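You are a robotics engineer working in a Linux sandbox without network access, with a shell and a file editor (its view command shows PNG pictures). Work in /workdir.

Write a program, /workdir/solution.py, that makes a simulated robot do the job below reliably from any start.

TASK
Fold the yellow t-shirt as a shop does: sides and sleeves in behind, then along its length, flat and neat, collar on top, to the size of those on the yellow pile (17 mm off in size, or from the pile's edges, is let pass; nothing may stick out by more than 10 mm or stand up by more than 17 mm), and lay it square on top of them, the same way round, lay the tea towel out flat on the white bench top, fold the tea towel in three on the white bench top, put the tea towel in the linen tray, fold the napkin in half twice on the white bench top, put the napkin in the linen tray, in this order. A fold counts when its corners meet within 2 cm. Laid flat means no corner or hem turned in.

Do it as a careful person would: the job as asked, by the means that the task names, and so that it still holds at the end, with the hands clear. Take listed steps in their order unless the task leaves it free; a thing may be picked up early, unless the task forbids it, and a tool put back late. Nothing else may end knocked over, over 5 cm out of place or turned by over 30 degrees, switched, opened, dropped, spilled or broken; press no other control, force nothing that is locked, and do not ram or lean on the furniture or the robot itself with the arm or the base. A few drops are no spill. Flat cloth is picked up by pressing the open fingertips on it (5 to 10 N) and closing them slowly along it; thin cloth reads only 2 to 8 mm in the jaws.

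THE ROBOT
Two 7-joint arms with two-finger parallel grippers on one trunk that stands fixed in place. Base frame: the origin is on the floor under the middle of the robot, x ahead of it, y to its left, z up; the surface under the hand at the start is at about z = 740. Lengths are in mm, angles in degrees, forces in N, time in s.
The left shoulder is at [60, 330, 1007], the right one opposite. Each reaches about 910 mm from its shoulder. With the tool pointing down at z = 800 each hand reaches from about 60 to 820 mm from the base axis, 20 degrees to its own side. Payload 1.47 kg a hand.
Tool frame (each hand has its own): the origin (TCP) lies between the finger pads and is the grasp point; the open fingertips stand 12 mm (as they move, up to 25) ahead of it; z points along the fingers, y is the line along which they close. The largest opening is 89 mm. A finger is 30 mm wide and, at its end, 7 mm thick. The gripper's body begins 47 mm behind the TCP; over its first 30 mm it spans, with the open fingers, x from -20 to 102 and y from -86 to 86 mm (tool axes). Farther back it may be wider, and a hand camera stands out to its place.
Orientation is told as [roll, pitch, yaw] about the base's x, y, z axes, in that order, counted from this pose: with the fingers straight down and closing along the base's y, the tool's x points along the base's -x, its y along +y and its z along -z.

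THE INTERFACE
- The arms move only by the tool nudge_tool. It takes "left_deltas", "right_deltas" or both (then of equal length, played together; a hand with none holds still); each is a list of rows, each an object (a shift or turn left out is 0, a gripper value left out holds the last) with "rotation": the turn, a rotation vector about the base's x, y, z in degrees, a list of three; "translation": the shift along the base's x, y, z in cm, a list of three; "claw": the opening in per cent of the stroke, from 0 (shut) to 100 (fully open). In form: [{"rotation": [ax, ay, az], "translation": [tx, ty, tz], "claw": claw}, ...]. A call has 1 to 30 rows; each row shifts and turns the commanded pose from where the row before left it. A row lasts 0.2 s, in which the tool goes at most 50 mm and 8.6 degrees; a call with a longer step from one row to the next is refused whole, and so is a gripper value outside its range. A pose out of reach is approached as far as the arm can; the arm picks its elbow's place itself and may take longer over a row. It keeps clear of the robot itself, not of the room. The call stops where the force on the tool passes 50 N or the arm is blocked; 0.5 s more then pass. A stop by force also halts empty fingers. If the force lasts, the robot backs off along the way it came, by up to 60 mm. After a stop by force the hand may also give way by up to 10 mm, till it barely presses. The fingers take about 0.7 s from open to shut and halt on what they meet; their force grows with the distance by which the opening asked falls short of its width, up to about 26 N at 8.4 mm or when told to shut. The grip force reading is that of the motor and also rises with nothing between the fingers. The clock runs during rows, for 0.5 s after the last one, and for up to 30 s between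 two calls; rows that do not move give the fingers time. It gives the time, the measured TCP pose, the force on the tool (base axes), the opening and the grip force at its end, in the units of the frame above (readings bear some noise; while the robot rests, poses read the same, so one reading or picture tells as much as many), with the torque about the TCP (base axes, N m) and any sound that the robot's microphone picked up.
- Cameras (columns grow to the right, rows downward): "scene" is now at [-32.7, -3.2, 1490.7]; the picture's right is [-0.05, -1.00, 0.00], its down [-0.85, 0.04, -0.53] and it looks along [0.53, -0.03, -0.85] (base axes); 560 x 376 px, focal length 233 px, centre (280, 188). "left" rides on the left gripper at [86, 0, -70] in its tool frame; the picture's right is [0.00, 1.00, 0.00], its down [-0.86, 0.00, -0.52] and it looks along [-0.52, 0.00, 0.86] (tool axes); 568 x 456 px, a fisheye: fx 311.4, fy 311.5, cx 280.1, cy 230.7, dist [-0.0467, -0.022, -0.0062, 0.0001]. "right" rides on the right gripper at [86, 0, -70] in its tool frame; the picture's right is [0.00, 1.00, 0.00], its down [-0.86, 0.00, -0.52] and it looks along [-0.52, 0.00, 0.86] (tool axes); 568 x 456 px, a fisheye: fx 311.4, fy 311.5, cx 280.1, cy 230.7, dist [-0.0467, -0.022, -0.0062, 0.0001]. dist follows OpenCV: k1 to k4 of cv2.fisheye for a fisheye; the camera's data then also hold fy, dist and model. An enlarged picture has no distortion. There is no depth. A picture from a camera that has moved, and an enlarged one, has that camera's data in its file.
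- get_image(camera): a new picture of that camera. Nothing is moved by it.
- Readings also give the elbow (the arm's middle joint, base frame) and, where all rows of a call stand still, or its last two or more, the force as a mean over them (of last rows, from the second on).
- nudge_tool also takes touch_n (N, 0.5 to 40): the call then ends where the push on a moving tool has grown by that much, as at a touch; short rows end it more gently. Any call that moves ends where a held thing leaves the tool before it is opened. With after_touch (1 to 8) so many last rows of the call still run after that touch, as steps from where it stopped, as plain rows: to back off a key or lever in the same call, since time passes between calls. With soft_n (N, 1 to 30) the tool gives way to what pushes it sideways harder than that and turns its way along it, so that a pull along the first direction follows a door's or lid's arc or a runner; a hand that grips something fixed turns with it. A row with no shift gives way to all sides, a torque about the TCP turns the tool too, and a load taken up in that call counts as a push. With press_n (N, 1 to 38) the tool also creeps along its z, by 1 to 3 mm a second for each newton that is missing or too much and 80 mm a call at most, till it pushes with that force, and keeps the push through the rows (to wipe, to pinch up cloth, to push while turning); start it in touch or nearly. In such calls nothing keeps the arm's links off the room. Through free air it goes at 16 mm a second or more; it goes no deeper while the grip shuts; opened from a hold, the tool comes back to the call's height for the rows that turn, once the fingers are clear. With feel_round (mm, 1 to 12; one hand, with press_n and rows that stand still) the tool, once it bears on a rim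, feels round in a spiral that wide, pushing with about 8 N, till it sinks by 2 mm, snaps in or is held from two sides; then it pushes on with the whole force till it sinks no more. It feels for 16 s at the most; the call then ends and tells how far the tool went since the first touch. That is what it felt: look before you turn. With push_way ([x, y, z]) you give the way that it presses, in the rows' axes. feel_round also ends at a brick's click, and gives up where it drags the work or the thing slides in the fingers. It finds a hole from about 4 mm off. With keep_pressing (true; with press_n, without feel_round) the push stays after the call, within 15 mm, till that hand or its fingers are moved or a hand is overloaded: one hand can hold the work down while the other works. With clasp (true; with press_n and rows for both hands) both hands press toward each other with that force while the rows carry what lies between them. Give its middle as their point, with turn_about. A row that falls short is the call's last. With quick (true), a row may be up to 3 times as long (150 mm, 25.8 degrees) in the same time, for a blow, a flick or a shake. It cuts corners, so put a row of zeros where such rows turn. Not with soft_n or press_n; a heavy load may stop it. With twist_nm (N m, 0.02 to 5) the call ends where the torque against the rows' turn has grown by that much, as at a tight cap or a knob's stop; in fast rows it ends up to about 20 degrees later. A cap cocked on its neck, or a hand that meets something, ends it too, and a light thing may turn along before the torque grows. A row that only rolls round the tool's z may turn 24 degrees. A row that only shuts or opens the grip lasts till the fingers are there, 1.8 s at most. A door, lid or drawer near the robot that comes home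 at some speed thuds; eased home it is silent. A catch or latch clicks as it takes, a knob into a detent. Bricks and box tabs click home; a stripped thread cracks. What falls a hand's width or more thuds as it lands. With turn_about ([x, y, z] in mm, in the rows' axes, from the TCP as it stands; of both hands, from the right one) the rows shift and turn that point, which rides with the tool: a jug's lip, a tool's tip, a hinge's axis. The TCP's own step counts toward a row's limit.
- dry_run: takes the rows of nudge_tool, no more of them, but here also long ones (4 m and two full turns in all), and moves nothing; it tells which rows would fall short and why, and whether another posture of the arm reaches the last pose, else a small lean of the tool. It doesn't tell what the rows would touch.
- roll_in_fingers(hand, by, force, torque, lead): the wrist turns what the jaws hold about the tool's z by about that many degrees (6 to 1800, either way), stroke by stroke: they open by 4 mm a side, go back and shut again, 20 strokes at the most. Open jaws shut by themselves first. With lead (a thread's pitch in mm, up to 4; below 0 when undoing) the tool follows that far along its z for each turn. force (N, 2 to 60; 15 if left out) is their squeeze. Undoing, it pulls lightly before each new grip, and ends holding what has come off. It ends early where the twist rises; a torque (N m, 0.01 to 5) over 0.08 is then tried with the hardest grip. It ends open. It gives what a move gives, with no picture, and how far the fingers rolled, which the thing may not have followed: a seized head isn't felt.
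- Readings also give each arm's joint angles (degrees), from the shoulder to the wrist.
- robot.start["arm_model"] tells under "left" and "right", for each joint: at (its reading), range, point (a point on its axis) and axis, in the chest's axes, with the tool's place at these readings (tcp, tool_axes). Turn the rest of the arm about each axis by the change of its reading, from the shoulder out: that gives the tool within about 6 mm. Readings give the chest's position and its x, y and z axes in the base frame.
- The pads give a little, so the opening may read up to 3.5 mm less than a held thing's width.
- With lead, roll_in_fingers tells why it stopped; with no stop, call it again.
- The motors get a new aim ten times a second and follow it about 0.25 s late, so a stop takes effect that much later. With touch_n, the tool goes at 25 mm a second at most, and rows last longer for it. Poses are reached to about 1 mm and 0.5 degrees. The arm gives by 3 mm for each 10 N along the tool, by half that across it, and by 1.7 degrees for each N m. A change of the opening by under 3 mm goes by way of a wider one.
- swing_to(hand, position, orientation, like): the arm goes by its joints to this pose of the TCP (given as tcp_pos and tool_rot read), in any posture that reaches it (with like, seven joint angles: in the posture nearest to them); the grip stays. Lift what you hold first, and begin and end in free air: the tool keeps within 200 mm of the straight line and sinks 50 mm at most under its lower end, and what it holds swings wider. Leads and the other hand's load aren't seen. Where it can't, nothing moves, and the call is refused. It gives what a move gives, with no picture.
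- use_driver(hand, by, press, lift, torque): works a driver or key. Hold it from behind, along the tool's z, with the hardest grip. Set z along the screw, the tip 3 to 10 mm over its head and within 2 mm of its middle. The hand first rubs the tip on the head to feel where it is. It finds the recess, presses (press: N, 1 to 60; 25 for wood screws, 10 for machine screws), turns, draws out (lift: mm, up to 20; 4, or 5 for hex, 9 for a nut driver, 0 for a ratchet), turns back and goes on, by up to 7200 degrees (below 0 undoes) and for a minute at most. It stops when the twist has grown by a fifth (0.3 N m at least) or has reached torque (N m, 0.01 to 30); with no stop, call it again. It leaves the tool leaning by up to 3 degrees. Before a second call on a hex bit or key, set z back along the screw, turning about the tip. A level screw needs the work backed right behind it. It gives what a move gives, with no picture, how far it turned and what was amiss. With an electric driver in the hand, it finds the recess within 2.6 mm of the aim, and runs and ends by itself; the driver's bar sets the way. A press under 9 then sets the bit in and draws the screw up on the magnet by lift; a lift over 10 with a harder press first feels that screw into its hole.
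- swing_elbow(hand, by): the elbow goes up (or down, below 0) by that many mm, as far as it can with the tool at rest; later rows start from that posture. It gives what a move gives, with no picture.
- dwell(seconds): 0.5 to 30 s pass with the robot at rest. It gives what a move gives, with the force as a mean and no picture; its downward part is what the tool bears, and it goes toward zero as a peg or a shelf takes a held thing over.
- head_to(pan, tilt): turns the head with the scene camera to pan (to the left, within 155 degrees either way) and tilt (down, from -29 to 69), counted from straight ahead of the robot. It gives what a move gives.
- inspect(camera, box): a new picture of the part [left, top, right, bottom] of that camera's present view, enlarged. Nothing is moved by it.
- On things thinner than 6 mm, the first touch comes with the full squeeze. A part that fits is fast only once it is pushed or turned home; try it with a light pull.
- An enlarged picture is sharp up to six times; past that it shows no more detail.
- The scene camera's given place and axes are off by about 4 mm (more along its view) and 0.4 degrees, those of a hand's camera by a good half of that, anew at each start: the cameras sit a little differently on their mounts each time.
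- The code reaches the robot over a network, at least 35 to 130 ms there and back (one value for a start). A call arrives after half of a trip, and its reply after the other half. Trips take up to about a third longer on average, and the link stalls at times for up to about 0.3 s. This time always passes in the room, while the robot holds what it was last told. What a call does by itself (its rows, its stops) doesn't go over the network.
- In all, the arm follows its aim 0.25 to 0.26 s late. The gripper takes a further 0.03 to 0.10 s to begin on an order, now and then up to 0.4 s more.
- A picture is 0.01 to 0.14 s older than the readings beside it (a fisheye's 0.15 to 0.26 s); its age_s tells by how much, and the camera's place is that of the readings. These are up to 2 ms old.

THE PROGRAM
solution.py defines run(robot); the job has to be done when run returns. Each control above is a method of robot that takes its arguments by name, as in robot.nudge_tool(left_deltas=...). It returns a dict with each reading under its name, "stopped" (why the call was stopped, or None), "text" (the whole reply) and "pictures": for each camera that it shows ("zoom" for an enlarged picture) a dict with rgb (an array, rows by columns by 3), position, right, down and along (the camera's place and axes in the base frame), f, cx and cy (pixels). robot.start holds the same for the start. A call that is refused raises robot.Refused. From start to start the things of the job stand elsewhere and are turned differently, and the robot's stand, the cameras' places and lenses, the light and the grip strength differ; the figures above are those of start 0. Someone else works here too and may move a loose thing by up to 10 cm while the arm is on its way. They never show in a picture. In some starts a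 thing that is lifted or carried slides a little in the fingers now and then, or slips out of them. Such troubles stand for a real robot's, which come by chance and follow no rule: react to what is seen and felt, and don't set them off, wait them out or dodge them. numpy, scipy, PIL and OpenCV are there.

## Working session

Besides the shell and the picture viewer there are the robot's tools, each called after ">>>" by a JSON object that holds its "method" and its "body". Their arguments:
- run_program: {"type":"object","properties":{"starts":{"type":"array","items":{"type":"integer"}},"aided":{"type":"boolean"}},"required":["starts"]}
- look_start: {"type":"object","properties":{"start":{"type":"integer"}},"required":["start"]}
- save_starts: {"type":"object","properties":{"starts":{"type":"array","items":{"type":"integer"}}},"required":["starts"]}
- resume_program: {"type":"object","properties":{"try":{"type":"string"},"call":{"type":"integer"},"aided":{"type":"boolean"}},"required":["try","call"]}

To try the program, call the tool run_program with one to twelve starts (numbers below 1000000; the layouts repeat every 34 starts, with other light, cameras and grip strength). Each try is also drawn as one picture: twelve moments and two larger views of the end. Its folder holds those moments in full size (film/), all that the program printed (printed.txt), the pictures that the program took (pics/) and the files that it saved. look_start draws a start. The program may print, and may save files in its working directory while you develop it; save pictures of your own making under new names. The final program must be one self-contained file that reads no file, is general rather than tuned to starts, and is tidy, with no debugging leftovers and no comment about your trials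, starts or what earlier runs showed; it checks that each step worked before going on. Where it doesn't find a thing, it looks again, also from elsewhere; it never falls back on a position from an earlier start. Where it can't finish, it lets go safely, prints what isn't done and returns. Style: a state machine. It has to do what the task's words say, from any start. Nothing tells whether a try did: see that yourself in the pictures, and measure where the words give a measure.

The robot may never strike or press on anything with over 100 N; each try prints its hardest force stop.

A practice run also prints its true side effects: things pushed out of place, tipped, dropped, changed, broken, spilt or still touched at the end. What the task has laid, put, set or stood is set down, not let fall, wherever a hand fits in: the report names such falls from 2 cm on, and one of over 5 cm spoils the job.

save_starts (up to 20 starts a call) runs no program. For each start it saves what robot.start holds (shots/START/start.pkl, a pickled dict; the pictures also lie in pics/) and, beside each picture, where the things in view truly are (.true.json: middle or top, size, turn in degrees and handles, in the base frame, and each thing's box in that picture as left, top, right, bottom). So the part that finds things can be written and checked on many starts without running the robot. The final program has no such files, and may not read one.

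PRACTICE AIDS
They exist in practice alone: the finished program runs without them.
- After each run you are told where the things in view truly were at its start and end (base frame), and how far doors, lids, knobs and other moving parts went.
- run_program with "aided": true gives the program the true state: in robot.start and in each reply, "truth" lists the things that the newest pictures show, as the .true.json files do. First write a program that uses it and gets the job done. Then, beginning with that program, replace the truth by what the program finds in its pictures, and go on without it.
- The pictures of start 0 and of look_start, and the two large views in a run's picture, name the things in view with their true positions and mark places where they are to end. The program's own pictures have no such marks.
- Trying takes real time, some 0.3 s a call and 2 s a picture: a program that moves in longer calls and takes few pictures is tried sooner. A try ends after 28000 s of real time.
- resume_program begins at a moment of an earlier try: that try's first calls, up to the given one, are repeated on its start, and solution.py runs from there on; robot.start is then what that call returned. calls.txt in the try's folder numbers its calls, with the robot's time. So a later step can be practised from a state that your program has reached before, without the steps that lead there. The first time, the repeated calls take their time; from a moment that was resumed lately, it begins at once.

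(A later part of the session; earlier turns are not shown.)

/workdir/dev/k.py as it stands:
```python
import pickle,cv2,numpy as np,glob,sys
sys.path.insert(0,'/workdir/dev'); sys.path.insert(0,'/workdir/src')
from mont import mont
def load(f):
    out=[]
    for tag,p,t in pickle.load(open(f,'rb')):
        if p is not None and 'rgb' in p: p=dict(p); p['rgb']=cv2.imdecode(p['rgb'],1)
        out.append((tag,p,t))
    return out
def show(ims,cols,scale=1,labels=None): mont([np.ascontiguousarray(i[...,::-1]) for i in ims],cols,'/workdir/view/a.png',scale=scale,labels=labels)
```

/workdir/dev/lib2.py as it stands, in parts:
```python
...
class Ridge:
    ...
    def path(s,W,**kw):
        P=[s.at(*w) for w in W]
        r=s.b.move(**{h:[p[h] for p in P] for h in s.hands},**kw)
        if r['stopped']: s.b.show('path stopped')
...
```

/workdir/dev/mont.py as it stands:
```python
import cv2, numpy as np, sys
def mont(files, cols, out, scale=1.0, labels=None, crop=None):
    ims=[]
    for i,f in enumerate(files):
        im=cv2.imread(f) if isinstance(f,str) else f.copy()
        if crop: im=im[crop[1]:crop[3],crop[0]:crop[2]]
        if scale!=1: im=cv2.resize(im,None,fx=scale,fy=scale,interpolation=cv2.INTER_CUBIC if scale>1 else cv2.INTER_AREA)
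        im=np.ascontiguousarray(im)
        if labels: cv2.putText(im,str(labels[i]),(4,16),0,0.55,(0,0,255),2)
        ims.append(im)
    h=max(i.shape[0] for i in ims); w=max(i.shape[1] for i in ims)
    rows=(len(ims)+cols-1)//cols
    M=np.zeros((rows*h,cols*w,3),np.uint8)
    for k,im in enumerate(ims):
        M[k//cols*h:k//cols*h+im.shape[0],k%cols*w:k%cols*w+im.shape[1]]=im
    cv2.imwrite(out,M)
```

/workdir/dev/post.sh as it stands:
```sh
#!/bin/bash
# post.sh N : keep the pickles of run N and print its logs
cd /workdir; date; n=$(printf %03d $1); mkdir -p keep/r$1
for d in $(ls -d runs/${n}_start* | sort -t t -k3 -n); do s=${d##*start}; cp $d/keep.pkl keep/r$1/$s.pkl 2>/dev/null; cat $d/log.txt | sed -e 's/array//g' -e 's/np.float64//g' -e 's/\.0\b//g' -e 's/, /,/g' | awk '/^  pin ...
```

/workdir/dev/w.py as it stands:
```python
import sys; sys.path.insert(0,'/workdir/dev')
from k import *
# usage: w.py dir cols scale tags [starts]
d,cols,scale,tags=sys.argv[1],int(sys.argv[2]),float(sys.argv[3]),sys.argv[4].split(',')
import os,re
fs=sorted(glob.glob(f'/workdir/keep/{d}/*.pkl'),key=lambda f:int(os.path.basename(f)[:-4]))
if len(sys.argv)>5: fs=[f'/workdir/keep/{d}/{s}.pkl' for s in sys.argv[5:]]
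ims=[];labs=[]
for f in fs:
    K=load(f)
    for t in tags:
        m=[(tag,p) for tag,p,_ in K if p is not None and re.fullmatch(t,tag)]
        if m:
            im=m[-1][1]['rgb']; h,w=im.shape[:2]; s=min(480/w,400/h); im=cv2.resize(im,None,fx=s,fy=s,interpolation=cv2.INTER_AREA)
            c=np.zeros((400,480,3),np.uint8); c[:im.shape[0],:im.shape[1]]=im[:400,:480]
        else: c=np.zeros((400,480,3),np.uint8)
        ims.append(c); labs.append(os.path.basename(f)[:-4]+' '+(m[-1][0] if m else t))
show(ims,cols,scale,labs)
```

>>> {"method": "run_program", "body": {"starts": [0,2,3,5,8,10,11,12,15,17,26,29], "aided": true}}

```text
start 0: the program ran to its end; ended at 292 s after 158 calls; force stops 0; side effects: ew tray was pushed out of place; picture: runs/044_start0/film.png
truly, at the start (base frame, mm): yellow t-shirt middle [456.0, 120.0, 742.0], its own corners (two of the hem, then the upper outer ends) [[225.0, 287.0, 742.0], [225.0, -46.0, 742.0], [571.0, -132.0, 743.0], [571.0, 372.0, 743.0]], the middle of its top edge [659.0, 120.0, 742.0], 100% lying open; tea towel middle [357.0, 483.0, 758.0], its own corners [[300.0, 550.0, 741.0], [388.0, 618.0, 752.0], [407.0, 367.0, 741.0], [280.0, 355.0, 741.0]], 28% lying open; white bench top top [565.0, 120.0, 740.0], turned 90.0 degrees; tray top [602.0, 702.0, 745.0], turned -95.0 degrees; napkin middle [387.0, -344.0, 740.0], its own corners [[219.0, -254.0, 740.0], [298.0, -513.0, 740.0], [555.0, -432.0, 740.0], [478.0, -177.0, 740.0]], 100% lying open; linen tray middle [602.0, 702.0, 755.0], turned -95.0 degrees; folded yellow t-shirt middle [632.0, -317.0, 771.0], turned -88.0 degrees; folded yellow t-shirt middle [637.0, -310.0, 750.0], turned -91.0 degrees
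truly, at the end (base frame, mm): yellow t-shirt middle [845.0, -626.0, 773.0], its own corners (two of the hem, then the upper outer ends) [[803.0, -607.0, 742.0], [769.0, -634.0, 742.0], [888.0, -613.0, 741.0], [851.0, -607.0, 741.0]], the middle of its top edge [873.0, -582.0, 764.0], 18% lying open; tea towel middle [638.0, 116.0, 757.0], its own corners [[468.0, 123.0, 741.0], [584.0, 251.0, 765.0], [741.0, 226.0, 752.0], [739.0, -56.0, 746.0]], 46% lying open; white bench top top [565.0, 120.0, 740.0], turned 90.0 degrees; tray top [672.0, 82.0, 745.0], turned -90.0 degrees; napkin middle [387.0, -344.0, 740.0], its own corners [[219.0, -254.0, 740.0], [298.0, -513.0, 740.0], [555.0, -432.0, 740.0], [478.0, -177.0, 740.0]], 100% lying open; folded yellow t-shirt middle [632.0, -317.0, 771.0], turned -88.0 degrees; folded yellow t-shirt middle [637.0, -310.0, 750.0], turned -91.0 degrees
Not done: draw the napkin near; fold the napkin in half; fold the napkin in half again; put the napkin in the tray; put the tray back.
Not neat: the tea towel hangs over the tray's rim.
Not neat: the tea towel's folds have shifted.

start 2: the program ran to its end; ended at 297 s after 157 calls; force stops 0; side effects: ew tray was pushed out of place; picture: runs/044_start2/film.png
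truly, at the start (base frame, mm): yellow t-shirt middle [456.0, 70.0, 742.0], its own corners (two of the hem, then the upper outer ends) [[224.0, 237.0, 742.0], [225.0, -96.0, 742.0], [571.0, -182.0, 743.0], [571.0, 323.0, 743.0]], the middle of its top edge [659.0, 70.0, 742.0], 100% lying open; tea towel middle [357.0, 433.0, 758.0], its own corners [[300.0, 500.0, 741.0], [387.0, 568.0, 752.0], [407.0, 317.0, 741.0], [280.0, 305.0, 741.0]], 28% lying open; white bench top top [565.0, 70.0, 740.0], turned 90.0 degrees; tray top [704.0, 574.0, 745.0], turned -97.0 degrees; napkin middle [363.0, -372.0, 740.0], its own corners [[196.0, -280.0, 740.0], [271.0, -539.0, 740.0], [530.0, -464.0, 740.0], [455.0, -205.0, 740.0]], 100% lying open; linen tray middle [704.0, 574.0, 755.0], turned -97.0 degrees; folded yellow t-shirt middle [754.0, -271.0, 771.0], turned -101.0 degrees; folded yellow t-shirt middle [761.0, -266.0, 750.0], turned -104.0 degrees
truly, at the end (base frame, mm): yellow t-shirt middle [840.0, -632.0, 767.0], its own corners (two of the hem, then the upper outer ends) [[775.0, -581.0, 742.0], [773.0, -643.0, 741.0], [813.0, -644.0, 741.0], [806.0, -553.0, 741.0]], the middle of its top edge [910.0, -692.0, 742.0], 20% lying open; tea towel middle [653.0, 90.0, 757.0], its own corners [[489.0, 65.0, 744.0], [617.0, 222.0, 746.0], [760.0, 203.0, 746.0], [750.0, -73.0, 746.0]], 43% lying open; white bench top top [565.0, 70.0, 740.0], turned 90.0 degrees; tray top [672.0, 54.0, 745.0], turned -90.0 degrees; napkin middle [363.0, -372.0, 740.0], its own corners [[196.0, -280.0, 740.0], [271.0, -539.0, 740.0], [530.0, -464.0, 740.0], [455.0, -205.0, 740.0]], 100% lying open; folded yellow t-shirt middle [754.0, -271.0, 771.0], turned -101.0 degrees
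Not done: draw the napkin near; fold the napkin in half; fold the napkin in half again; put the napkin in the tray; put the tray back.
Not neat: the tea towel hangs over the tray's rim.
Not neat: the tea towel's folds have shifted.

start 3: the program ran to its end; ended at 298 s after 157 calls; force stops 0; side effects: ew tray was pushed out of place; picture: runs/044_start3/film.png
truly, at the start (base frame, mm): yellow t-shirt middle [456.0, 20.0, 742.0], its own corners (two of the hem, then the upper outer ends) [[224.0, 187.0, 742.0], [225.0, -146.0, 742.0], [571.0, -232.0, 743.0], [571.0, 273.0, 743.0]], the middle of its top edge [659.0, 20.0, 742.0], 100% lying open; tea towel middle [357.0, 383.0, 758.0], its own corners [[300.0, 450.0, 741.0], [387.0, 518.0, 752.0], [407.0, 267.0, 741.0], [280.0, 255.0, 741.0]], 28% lying open; white bench top top [565.0, 20.0, 740.0], turned 90.0 degrees; tray top [746.0, 478.0, 745.0], turned 84.0 degrees; napkin middle [367.0, -411.0, 740.0], its own corners [[239.0, -269.0, 740.0], [226.0, -539.0, 740.0], [495.0, -552.0, 740.0], [509.0, -283.0, 740.0]], 100% lying open; folded yellow t-shirt middle [645.0, -354.0, 771.0], turned -90.0 degrees; folded yellow t-shirt middle [651.0, -348.0, 750.0], turned -93.0 degrees
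truly, at the end (base frame, mm): yellow t-shirt middle [836.0, -627.0, 772.0], its own corners (two of the hem, then the upper outer ends) [[754.0, -590.0, 742.0], [745.0, -644.0, 742.0], [830.0, -650.0, 741.0], [838.0, -576.0, 741.0]], the middle of its top edge [873.0, -574.0, 772.0], 18% lying open; tea towel middle [645.0, 94.0, 758.0], its own corners [[475.0, 70.0, 745.0], [595.0, 230.0, 780.0], [742.0, 205.0, 754.0], [748.0, -57.0, 746.0]], 44% lying open; white bench top top [565.0, 20.0, 740.0], turned 90.0 degrees; tray top [674.0, 62.0, 745.0], turned 90.0 degrees; napkin middle [367.0, -411.0, 740.0], its own corners [[239.0, -269.0, 740.0], [226.0, -539.0, 740.0], [495.0, -552.0, 740.0], [509.0, -283.0, 740.0]], 100% lying open; folded yellow t-shirt middle [645.0, -354.0, 771.0], turned -90.0 degrees; folded yellow t-shirt middle [651.0, -348.0, 750.0], turned -93.0 degrees
Not done: draw the napkin near; fold the napkin in half; fold the napkin in half again; put the napkin in the tray; put the tray back.
Not neat: the tea towel hangs over the tray's rim.
Not neat: the tea towel's folds have shifted.

start 5: the program ran to its end; ended at 304 s after 157 calls; force stops 0; side effects: ew tray was pushed out of place; picture: runs/044_start5/film.png
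truly, at the start (base frame, mm): yellow t-shirt middle [456.0, 20.0, 742.0], its own corners (two of the hem, then the upper outer ends) [[224.0, 187.0, 742.0], [225.0, -146.0, 742.0], [571.0, -232.0, 743.0], [571.0, 273.0, 743.0]], the middle of its top edge [659.0, 20.0, 742.0], 100% lying open; tea towel middle [357.0, 383.0, 758.0], its own corners [[300.0, 450.0, 741.0], [387.0, 518.0, 752.0], [407.0, 267.0, 741.0], [280.0, 255.0, 741.0]], 28% lying open; white bench top top [565.0, 20.0, 740.0], turned 90.0 degrees; tray top [640.0, 499.0, 745.0], turned 96.0 degrees; napkin middle [375.0, -413.0, 740.0], its own corners [[243.0, -275.0, 740.0], [238.0, -545.0, 740.0], [508.0, -550.0, 740.0], [513.0, -280.0, 740.0]], 100% lying open; linen tray middle [640.0, 499.0, 755.0], turned 96.0 degrees; folded yellow t-shirt middle [794.0, -233.0, 771.0], turned -95.0 degrees
truly, at the end (base frame, mm): yellow t-shirt middle [840.0, -635.0, 768.0], its own corners (two of the hem, then the upper outer ends) [[765.0, -574.0, 742.0], [768.0, -631.0, 741.0], [808.0, -639.0, 741.0], [809.0, -526.0, 741.0]], the middle of its top edge [894.0, -709.0, 742.0], 20% lying open; tea towel middle [637.0, 94.0, 757.0], its own corners [[454.0, 110.0, 746.0], [592.0, 233.0, 783.0], [741.0, 205.0, 753.0], [724.0, -76.0, 746.0]], 48% lying open; white bench top top [565.0, 20.0, 740.0], turned 90.0 degrees; tray top [670.0, 65.0, 745.0], turned 90.0 degrees; napkin middle [375.0, -413.0, 740.0], its own corners [[243.0, -275.0, 740.0], [238.0, -545.0, 740.0], [508.0, -550.0, 740.0], [513.0, -280.0, 740.0]], 100% lying open
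Not done: draw the napkin near; fold the napkin in half; fold the napkin in half again; put the napkin in the tray; put the tray back.
Not neat: the tea towel hangs over the tray's rim.
Not neat: the tea towel's folds have shifted.

start 8: the program ran to its end; ended at 259 s after 135 calls; force stops 0; side effects: ew tray was pushed out of place; picture: runs/044_start8/film.png
truly, at the start (base frame, mm): yellow t-shirt middle [456.0, 20.0, 742.0], its own corners (two of the hem, then the upper outer ends) [[225.0, 187.0, 742.0], [225.0, -146.0, 742.0], [571.0, -232.0, 743.0], [571.0, 272.0, 743.0]], the middle of its top edge [659.0, 20.0, 742.0], 100% lying open; tea towel middle [357.0, 383.0, 758.0], its own corners [[300.0, 450.0, 741.0], [388.0, 518.0, 752.0], [407.0, 267.0, 741.0], [280.0, 255.0, 741.0]], 28% lying open; white bench top top [565.0, 20.0, 740.0], turned 90.0 degrees; tray top [697.0, 553.0, 745.0], turned 104.0 degrees; napkin middle [368.0, -408.0, 740.0], its own corners [[250.0, -258.0, 740.0], [218.0, -526.0, 740.0], [486.0, -558.0, 740.0], [518.0, -290.0, 740.0]], 100% lying open; folded yellow t-shirt middle [650.0, -355.0, 771.0], turned -87.0 degrees; folded yellow t-shirt middle [656.0, -348.0, 750.0], turned -89.0 degrees
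truly, at the end (base frame, mm): yellow t-shirt middle [844.0, -625.0, 771.0], its own corners (two of the hem, then the upper outer ends) [[775.0, -548.0, 742.0], [774.0, -595.0, 742.0], [804.0, -635.0, 741.0], [822.0, -524.0, 741.0]], the middle of its top edge [893.0, -711.0, 743.0], 19% lying open; tea towel middle [671.0, 55.0, 749.0], its own corners [[603.0, -100.0, 749.0], [572.0, 192.0, 765.0], [737.0, 200.0, 746.0], [760.0, -79.0, 756.0]], 39% lying open; white bench top top [565.0, 20.0, 740.0], turned 90.0 degrees; tray top [671.0, 61.0, 745.0], turned 90.0 degrees; napkin middle [368.0, -408.0, 740.0], its own corners [[250.0, -258.0, 740.0], [218.0, -526.0, 740.0], [486.0, -558.0, 740.0], [518.0, -290.0, 740.0]], 100% lying open; folded yellow t-shirt middle [650.0, -355.0, 771.0], turned -87.0 degrees; folded yellow t-shirt middle [656.0, -348.0, 750.0], turned -89.0 degrees
Not done: draw the napkin near; fold the napkin in half; fold the napkin in half again; put the napkin in the tray; put the tray back.

start 10: the program ran to its end; ended at 268 s after 136 calls; force stops 0; side effects: ew tray was pushed out of place; picture: runs/044_start10/film.png
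truly, at the start (base frame, mm): yellow t-shirt middle [456.0, 70.0, 742.0], its own corners (two of the hem, then the upper outer ends) [[224.0, 237.0, 742.0], [225.0, -96.0, 742.0], [571.0, -182.0, 743.0], [571.0, 323.0, 743.0]], the middle of its top edge [659.0, 70.0, 742.0], 100% lying open; tea towel middle [357.0, 433.0, 758.0], its own corners [[300.0, 500.0, 741.0], [387.0, 568.0, 752.0], [407.0, 317.0, 741.0], [280.0, 305.0, 741.0]], 28% lying open; white bench top top [565.0, 70.0, 740.0], turned 90.0 degrees; tray top [679.0, 525.0, 745.0], turned -21.0 degrees; napkin middle [334.0, -362.0, 740.0], its own corners [[187.0, -241.0, 740.0], [213.0, -509.0, 740.0], [482.0, -483.0, 740.0], [455.0, -214.0, 740.0]], 100% lying open; linen tray middle [679.0, 525.0, 755.0], turned -21.0 degrees
truly, at the end (base frame, mm): yellow t-shirt middle [828.0, -636.0, 772.0], its own corners (two of the hem, then the upper outer ends) [[755.0, -583.0, 742.0], [743.0, -646.0, 742.0], [827.0, -662.0, 741.0], [826.0, -560.0, 741.0]], the middle of its top edge [842.0, -575.0, 767.0], 20% lying open; tea towel middle [676.0, 56.0, 748.0], its own corners [[602.0, -98.0, 751.0], [571.0, 192.0, 759.0], [754.0, 204.0, 746.0], [756.0, -78.0, 755.0]], 41% lying open; white bench top top [565.0, 70.0, 740.0], turned 90.0 degrees; tray top [670.0, 60.0, 745.0], turned -90.0 degrees; napkin middle [334.0, -362.0, 740.0], its own corners [[187.0, -241.0, 740.0], [213.0, -509.0, 740.0], [482.0, -483.0, 740.0], [455.0, -214.0, 740.0]], 100% lying open; folded yellow t-shirt middle [709.0, -313.0, 771.0], turned -80.0 degrees; folded yellow t-shirt middle [713.0, -306.0, 750.0], turned -82.0 degrees
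Not done: draw the napkin near; fold the napkin in half; fold the napkin in half again; put the napkin in the tray; put the tray back.
Not neat: the tea towel's folds have shifted.

start 11: the program ran to its end; ended at 297 s after 158 calls; force stops 0; side effects: ew tray was pushed out of place; picture: runs/044_start11/film.png
truly, at the start (base frame, mm): yellow t-shirt middle [456.0, -30.0, 742.0], its own corners (two of the hem, then the upper outer ends) [[225.0, 137.0, 742.0], [225.0, -196.0, 742.0], [571.0, -282.0, 743.0], [571.0, 222.0, 743.0]], the middle of its top edge [659.0, -30.0, 742.0], 100% lying open; tea towel middle [357.0, 333.0, 758.0], its own corners [[300.0, 400.0, 741.0], [388.0, 468.0, 752.0], [407.0, 217.0, 741.0], [280.0, 205.0, 741.0]], 28% lying open; white bench top top [565.0, -30.0, 740.0], turned 90.0 degrees; tray top [565.0, 643.0, 745.0], turned -8.0 degrees; napkin middle [386.0, -473.0, 740.0], its own corners [[256.0, -333.0, 740.0], [246.0, -603.0, 740.0], [516.0, -613.0, 740.0], [526.0, -343.0, 740.0]], 100% lying open
truly, at the end (base frame, mm): yellow t-shirt middle [842.0, -633.0, 765.0], its own corners (two of the hem, then the upper outer ends) [[781.0, -586.0, 742.0], [783.0, -632.0, 741.0], [829.0, -645.0, 741.0], [815.0, -516.0, 741.0]], the middle of its top edge [908.0, -703.0, 742.0], 22% lying open; tea towel middle [656.0, 87.0, 756.0], its own corners [[522.0, 0.0, 770.0], [615.0, 232.0, 746.0], [756.0, 207.0, 749.0], [765.0, -73.0, 746.0]], 44% lying open; white bench top top [565.0, -30.0, 740.0], turned 90.0 degrees; tray top [668.0, 64.0, 745.0], turned -90.0 degrees; napkin middle [386.0, -473.0, 740.0], its own corners [[256.0, -333.0, 740.0], [246.0, -603.0, 740.0], [516.0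, -613.0, 740.0], [526.0, -343.0, 740.0]], 100% lying open; folded yellow t-shirt middle [692.0, -431.0, 771.0], turned -92.0 degrees; folded yellow t-shirt middle [698.0, -425.0, 750.0], turned -95.0 degrees
Not done: draw the napkin near; fold the napkin in half; fold the napkin in half again; put the napkin in the tray; put the tray back.
Not neat: the tea towel hangs over the tray's rim.
Not neat: the tea towel's folds have shifted.

start 12: the program ran to its end; ended at 302 s after 158 calls; force stops 0; side effects: ew tray was pushed out of place; picture: runs/044_start12/film.png
truly, at the start (base frame, mm): yellow t-shirt middle [456.0, 70.0, 742.0], its own corners (two of the hem, then the upper outer ends) [[224.0, 237.0, 742.0], [225.0, -96.0, 742.0], [571.0, -182.0, 743.0], [571.0, 323.0, 743.0]], the middle of its top edge [659.0, 70.0, 742.0], 100% lying open; tea towel middle [357.0, 433.0, 758.0], its own corners [[300.0, 500.0, 741.0], [387.0, 568.0, 752.0], [407.0, 317.0, 741.0], [280.0, 305.0, 741.0]], 28% lying open; white bench top top [565.0, 70.0, 740.0], turned 90.0 degrees; tray top [727.0, 635.0, 745.0], turned -5.0 degrees; napkin middle [365.0, -383.0, 740.0], its own corners [[220.0, -259.0, 740.0], [241.0, -528.0, 740.0], [510.0, -507.0, 740.0], [489.0, -238.0, 740.0]], 100% lying open; folded yellow t-shirt middle [730.0, -322.0, 771.0], turned -56.0 degrees; linen tray middle [727.0, 635.0, 755.0], turned -5.0 degrees; folded yellow t-shirt middle [731.0, -314.0, 750.0], turned -59.0 degrees
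truly, at the end (base frame, mm): yellow t-shirt middle [841.0, -628.0, 769.0], its own corners (two of the hem, then the upper outer ends) [[756.0, -592.0, 742.0], [759.0, -653.0, 742.0], [816.0, -629.0, 741.0], [814.0, -553.0, 741.0]], the middle of its top edge [899.0, -702.0, 742.0], 20% lying open; tea towel middle [649.0, 89.0, 757.0], its own corners [[522.0, 13.0, 753.0], [622.0, 234.0, 750.0], [761.0, 200.0, 749.0], [729.0, -74.0, 746.0]], 41% lying open; white bench top top [565.0, 70.0, 740.0], turned 90.0 degrees; tray top [671.0, 65.0, 745.0], turned -90.0 degrees; napkin middle [365.0, -383.0, 740.0], its own corners [[220.0, -259.0, 740.0], [241.0, -528.0, 740.0], [510.0, -507.0, 740.0], [489.0, -238.0, 740.0]], 100% lying open; folded yellow t-shirt middle [730.0, -322.0, 771.0], turned -56.0 degrees; folded yellow t-shirt middle [731.0, -314.0, 750.0], turned -59.0 degrees
Not done: draw the napkin near; fold the napkin in half; fold the napkin in half again; put the napkin in the tray; put the tray back.
Not neat: the tea towel hangs over the tray's rim.
Not neat: the tea towel's folds have shifted.

start 15: the program ran to its end; ended at 284 s after 158 calls; force stops 0; side effects: ew tray was pushed out of place; picture: runs/044_start15/film.png
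truly, at the start (base frame, mm): yellow t-shirt middle [456.0, 20.0, 742.0], its own corners (two of the hem, then the upper outer ends) [[225.0, 187.0, 742.0], [225.0, -146.0, 742.0], [571.0, -232.0, 743.0], [571.0, 272.0, 743.0]], the middle of its top edge [659.0, 20.0, 742.0], 100% lying open; tea towel middle [357.0, 383.0, 758.0], its own corners [[300.0, 450.0, 741.0], [388.0, 518.0, 752.0], [407.0, 267.0, 741.0], [280.0, 255.0, 741.0]], 28% lying open; white bench top top [565.0, 20.0, 740.0], turned 90.0 degrees; tray top [649.0, 594.0, 745.0], turned -178.0 degrees; napkin middle [399.0, -421.0, 740.0], its own corners [[250.0, -301.0, 740.0], [279.0, -570.0, 740.0], [548.0, -541.0, 740.0], [519.0, -272.0, 740.0]], 100% lying open; linen tray middle [649.0, 594.0, 755.0], turned -178.0 degrees
truly, at the end (base frame, mm): yellow t-shirt middle [841.0, -625.0, 770.0], its own corners (two of the hem, then the upper outer ends) [[785.0, -568.0, 742.0], [788.0, -608.0, 741.0], [808.0, -645.0, 741.0], [818.0, -531.0, 741.0]], the middle of its top edge [890.0, -702.0, 742.0], 19% lying open; tea towel middle [631.0, 88.0, 757.0], its own corners [[443.0, 64.0, 744.0], [602.0, 252.0, 780.0], [733.0, 201.0, 758.0], [721.0, -62.0, 746.0]], 53% lying open; white bench top top [565.0, 20.0, 740.0], turned 90.0 degrees; tray top [669.0, 56.0, 745.0], turned 90.0 degrees; napkin middle [399.0, -421.0, 740.0], its own corners [[250.0, -301.0, 740.0], [279.0, -570.0, 740.0], [548.0, -541.0, 740.0], [519.0, -272.0, 740.0]], 100% lying open; folded yellow t-shirt middle [772.0, -306.0, 771.0], turned -62.0 degrees
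Not done: draw the napkin near; fold the napkin in half; fold the napkin in half again; put the napkin in the tray; put the tray back.
Not neat: the tea towel hangs over the tray's rim.
Not neat: the tea towel's folds have shifted.

start 17: the program ran to its end; ended at 287 s after 158 calls; force stops 0; side effects: ew tray was pushed out of place; picture: runs/044_start17/film.png
truly, at the start (base frame, mm): yellow t-shirt middle [456.0, 20.0, 742.0], its own corners (two of the hem, then the upper outer ends) [[225.0, 187.0, 742.0], [225.0, -146.0, 742.0], [571.0, -232.0, 743.0], [571.0, 272.0, 743.0]], the middle of its top edge [659.0, 20.0, 742.0], 100% lying open; tea towel middle [357.0, 383.0, 758.0], its own corners [[300.0, 450.0, 741.0], [388.0, 518.0, 752.0], [407.0, 267.0, 741.0], [280.0, 255.0, 741.0]], 28% lying open; white bench top top [565.0, 20.0, 740.0], turned 90.0 degrees; tray top [673.0, 612.0, 745.0], turned -136.0 degrees; napkin middle [384.0, -412.0, 740.0], its own corners [[242.0, -284.0, 740.0], [256.0, -554.0, 740.0], [526.0, -540.0, 740.0], [512.0, -270.0, 740.0]], 100% lying open; linen tray middle [673.0, 612.0, 755.0], turned -136.0 degrees
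truly, at the end (base frame, mm): yellow t-shirt middle [839.0, -633.0, 770.0], its own corners (two of the hem, then the upper outer ends) [[754.0, -588.0, 742.0], [744.0, -651.0, 741.0], [826.0, -662.0, 741.0], [819.0, -570.0, 741.0]], the middle of its top edge [907.0, -663.0, 741.0], 20% lying open; tea towel middle [650.0, 95.0, 757.0], its own corners [[511.0, 141.0, 756.0], [612.0, 231.0, 746.0], [753.0, 204.0, 749.0], [734.0, -71.0, 746.0]], 42% lying open; white bench top top [565.0, 20.0, 740.0], turned 90.0 degrees; tray top [673.0, 63.0, 745.0], turned -90.0 degrees; napkin middle [384.0, -412.0, 740.0], its own corners [[242.0, -284.0, 740.0], [256.0, -554.0, 740.0], [526.0, -540.0, 740.0], [512.0, -270.0, 740.0]], 100% lying open; folded yellow t-shirt middle [755.0, -325.0, 771.0], turned -59.0 degrees; folded yellow t-shirt middle [756.0, -316.0, 750.0], turned -61.0 degrees
Not done: draw the napkin near; fold the napkin in half; fold the napkin in half again; put the napkin in the tray; put the tray back.
Not neat: the tea towel hangs over the tray's rim.
Not neat: the tea towel's folds have shifted.

start 26: the program ran to its end; ended at 290 s after 156 calls; force stops 0; side effects: ew tray was pushed out of place; picture: runs/044_start26/film.png
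truly, at the start (base frame, mm): yellow t-shirt middle [506.0, 20.0, 742.0], its own corners (two of the hem, then the upper outer ends) [[274.0, 187.0, 742.0], [275.0, -146.0, 742.0], [621.0, -232.0, 743.0], [621.0, 273.0, 743.0]], the middle of its top edge [709.0, 20.0, 742.0], 100% lying open; tea towel middle [407.0, 383.0, 758.0], its own corners [[350.0, 450.0, 741.0], [437.0, 518.0, 752.0], [457.0, 267.0, 741.0], [330.0, 255.0, 741.0]], 28% lying open; white bench top top [615.0, 20.0, 740.0], turned 90.0 degrees; tray top [775.0, 597.0, 745.0], turned -149.0 degrees; napkin middle [414.0, -415.0, 740.0], its own corners [[288.0, -271.0, 740.0], [271.0, -541.0, 740.0], [540.0, -558.0, 740.0], [558.0, -289.0, 740.0]], 100% lying open
truly, at the end (base frame, mm): yellow t-shirt middle [832.0, -620.0, 771.0], its own corners (two of the hem, then the upper outer ends) [[763.0, -573.0, 742.0], [760.0, -627.0, 742.0], [797.0, -650.0, 744.0], [824.0, -548.0, 741.0]], the middle of its top edge [877.0, -569.0, 768.0], 17% lying open; tea towel middle [548.0, 58.0, 747.0], its own corners [[361.0, -97.0, 743.0], [336.0, 193.0, 741.0], [723.0, 204.0, 746.0], [733.0, -75.0, 746.0]], 88% lying open; white bench top top [615.0, 20.0, 740.0], turned 90.0 degrees; tray top [672.0, 64.0, 745.0], turned -90.0 degrees; napkin middle [414.0, -415.0, 740.0], its own corners [[288.0, -271.0, 740.0], [271.0, -541.0, 740.0], [540.0, -558.0, 740.0], [558.0, -289.0, 740.0]], 100% lying open; folded yellow t-shirt middle [696.0, -411.0, 771.0], turned -75.0 degrees; folded yellow t-shirt middle [700.0, -404.0, 750.0], turned -78.0 degrees
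Trying to put the tea towel in the tray: the tea towel is not in the tray.
Not done: put the tea towel in the tray; draw the napkin near; fold the napkin in half; fold the napkin in half again; put the napkin in the tray; put the tray back.

start 29: the program ran to its end; ended at 267 s after 136 calls; force stops 0; side effects: ew tray was pushed out of place; picture: runs/044_start29/film.png
truly, at the start (base frame, mm): yellow t-shirt middle [456.0, 70.0, 742.0], its own corners (two of the hem, then the upper outer ends) [[225.0, 237.0, 742.0], [225.0, -96.0, 742.0], [571.0, -182.0, 743.0], [571.0, 322.0, 743.0]], the middle of its top edge [659.0, 70.0, 742.0], 100% lying open; tea towel middle [357.0, 433.0, 758.0], its own corners [[300.0, 500.0, 741.0], [388.0, 568.0, 752.0], [407.0, 317.0, 741.0], [280.0, 305.0, 741.0]], 28% lying open; white bench top top [565.0, 70.0, 740.0], turned 90.0 degrees; tray top [774.0, 616.0, 745.0], turned -75.0 degrees; napkin middle [385.0, -369.0, 740.0], its own corners [[231.0, -256.0, 740.0], [272.0, -523.0, 740.0], [539.0, -482.0, 740.0], [498.0, -215.0, 740.0]], 100% lying open; folded yellow t-shirt middle [653.0, -318.0, 771.0], turned -84.0 degrees; folded yellow t-shirt middle [658.0, -311.0, 750.0], turned -87.0 degrees; linen tray middle [774.0, 616.0, 755.0], turned -75.0 degrees
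truly, at the end (base frame, mm): yellow t-shirt middle [844.0, -626.0, 773.0], its own corners (two of the hem, then the upper outer ends) [[765.0, -568.0, 742.0], [766.0, -617.0, 741.0], [804.0, -648.0, 741.0], [839.0, -557.0, 741.0]], the middle of its top edge [948.0, -602.0, 749.0], 18% lying open; tea towel middle [682.0, 59.0, 748.0], its own corners [[583.0, -81.0, 749.0], [600.0, 215.0, 747.0], [751.0, 207.0, 753.0], [766.0, -79.0, 746.0]], 40% lying open; white bench top top [565.0, 70.0, 740.0], turned 90.0 degrees; tray top [670.0, 62.0, 745.0], turned -90.0 degrees; napkin middle [385.0, -369.0, 740.0], its own corners [[231.0, -256.0, 740.0], [272.0, -523.0, 740.0], [539.0, -482.0, 740.0], [498.0, -215.0, 740.0]], 100% lying open; folded yellow t-shirt middle [653.0, -318.0, 771.0], turned -84.0 degrees; folded yellow t-shirt middle [658.0, -311.0, 750.0], turned -87.0 degrees
Not done: draw the napkin near; fold the napkin in half; fold the napkin in half again; put the napkin in the tray; put the tray back.
Not neat: the tea towel's folds have shifted.
```

```bash
cd /workdir; dev/post.sh 44 > view/r44.txt; grep "^L \|loose\|stow_t \|fold_t \|STOP\|fetch_tray\|SHORT" view/r44.txt | sed 's/\[[0-9]*\/[0-9]*\] ([-0-9,]*) [-0-9.]*deg//; s/^L \([0-9]*\) [^ ]* \([^ ]*\).*/L\1 \2/; s/\([0-9]\)\.[0-9][0-9][0-9]*/\1/g; s/fetch_tray *[0-9x]*//; s/retry_force=//' | tr '\n' ' ' | sed 's/ L/\nL/g; s/  */ /g' | cut -c1-330; python3 dev/zf.py 44,297,0 | cut -c1-50;  python3 dev/w.py r44 6 0.66 'fold_towel:sz,stow_towel:r,stow_towel0:r,stow_towel1:r' 0 2 3 5 11 12 15 17 26 >/dev/null; cat >> dev/k.py <<'E'
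E
python3 - <<'E'
import sys; sys.path.insert(0,'/workdir/dev')
from k import *
ims=[];labs=[]
for s in (0,2,5,11,12,17):
    K=load(f'/workdir/keep/r44/{s}.pkl'); m=[(t,p) for t,p,_ in K if p is not None and t.startswith('stow_towel') and t.endswith(':r')]
    for t,p in m[:5]: ims.append(np.ascontiguousarray(p['rgb'][120:400,100:470])); labs.append(f'{s} {t}')
show(ims,5,1.0,labs)
E
```

```text
L0 6.5 fold_t 147x296 [[-69,-141],[-68,151],[76,148],[75,-140]] top 12 p(l6.2 r7.6) loose {'right': (-1)} p(r2.4 ) loose {'right': (-10)} p(r2.4 ) loose {'right': (-18)} stow_t 210x349 [[-204,40],[-89,169],[68,145],[68,-137]] top 55
L2 6.5 fold_t 146x299 [[-71,-138],[-69,155],[74,139],[66,-139]] top 16 p(l9.5 r2.5) loose {'right': (-1)} p(r1.8 ) loose {'right': (-14)} p(r6.5 ) loose {'right': (-10)} stow_t 208x345 [[-189,5],[-62,162],[81,143],[72,-133]] top 51
L3 9.5 fold_t 148x300 [[-71,-140],[-69,150],[70,142],[67,-139]] top 16 p(l8.1 r3) loose {'right': (-8)} p(r3.3 ) loose {'right': (-10)} p(r3.3 ) loose {'right': (-1)} stow_t 210x350 [[-201,10],[-80,169],[67,143],[72,-119]] top 56
L5 9.5 fold_t 146x297 [[-70,-140],[-67,152],[74,146],[72,-141]] top 13 p(l8.2 r11.3) loose {'right': (-3)} p(r2.7 ) loose {'right': (-1)} p(r2.9 ) loose {'right': (-1)} stow_t 209x350 [[-216,50],[-78,173],[71,145],[55,-136]] top 48
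L8 6.5 fold_t 146x297 [[-70,-142],[-69,151],[70,142],[67,-139]] top 16 p(l6.6 r12.4) loose {} stow_t 206x344 [[-68,-161],[-96,132],[69,138],[89,-141]] top 31
L10 6.5 fold_t 146x295 [[-71,-141],[-70,151],[73,142],[65,-138]] top 13 p(l7.7 r9.6) loose {} stow_t 211x351 [[-69,-158],[-99,132],[84,143],[85,-139]] top 27
L11 9.5 fold_t 146x298 [[-71,-137],[-66,151],[77,143],[70,-145]] top 13 p(l10.2 r5.7) loose {'right': (-1)} p(r5.9 ) loose {'right': (-12)} p(r4.6 ) loose {'right': (-11)} stow_t 210x349 [[-150,-65],[-58,167],[84,142],[94,-138]] top 51
L12 9.5 fold_t 146x298 [[-72,-138],[-68,152],[71,142],[66,-139]] top 16 p(l10.4 r5.1) loose {'right': (-1)} p(r1.9 ) loose {'right': (-9)} p(r2 ) loose {'right': (-14)} stow_t 208x346 [[-151,-49],[-52,173],[87,139],[56,-135]] top 50
L15 6.5 fold_t 145x297 [[-70,-140],[-66,152],[72,142],[67,-140]] top 14 p(l7.3 r2.1) loose {'right': (-9)} p(r2.3 ) loose {'right': (-21)} p(r2.7 ) loose {'right': (-22)} stow_t 208x348 [[-225,7],[-65,194],[66,143],[53,-120]] top 47
L17 6.5 fold_t 146x296 [[-73,-137],[-68,151],[71,144],[65,-138]] top 16 p(l10 r7.8) loose {'right': (-1)} p(r2.5 ) loose {'right': (-1)} p(r3.4 ) loose {'right': (-4)} stow_t 209x348 [[-162,77],[-61,167],[80,140],[61,-135]] top 70
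L26 9.5 fold_t 147x298 [[-72,-141],[-68,149],[71,142],[74,-146]] top 10 p(l2.7 r2.6) loose {'left': (-18),'right': (-16)} p(l4.2 ) p(r2.2 ) loose {} stow_t 209x348 [[-312,-162],[-335,128],[52,137],[61,-142]] top 33
L29 9.5 fold_t 147x298 [[-70,-143],[-66,152],[74,146],[71,-140]] top 12 p(l9.7 r7.2) loose {} stow_t 210x350 [[-89,-143],[-71,153],[80,145],[94,-141]] top 26 
44 0 L 300/24/439 R 296/18/438 l2.3 r2.5 [[-69,-14
44 10 L 298/18/441 R 296/17/435 l2.3 r2.5 [[-71,-1
44 11 L 297/19/437 R 299/22/438 l2.3 r2.4 [[-71,-1
44 12 L 292/18/428 R 296/19/433 l2.3 r2.4 [[-72,-1
44 15 L 295/19/430 R 295/17/435 l2.6 r2.4 [[-70,-1
44 17 L 298/21/430 R 298/15/436 l2.3 r2.5 [[-73,-1
44 2 L 299/22/438 R 298/17/433 l2.3 r2.5 [[-71,-13
44 26 L 298/19/430 R 296/21/431 l2.4 r2.5 [[-72,-1
44 29 L 298/21/440 R 297/18/437 l2.5 r2.4 [[-70,-1
44 3 L 299/18/434 R 296/17/432 l2.3 r2.2 [[-71,-14
44 5 L 298/24/436 R 297/15/441 l2.4 r2.3 [[-70,-14
44 8 L 297/20/431 R 295/17/433 l2.7 r2.7 [[-70,-14
```

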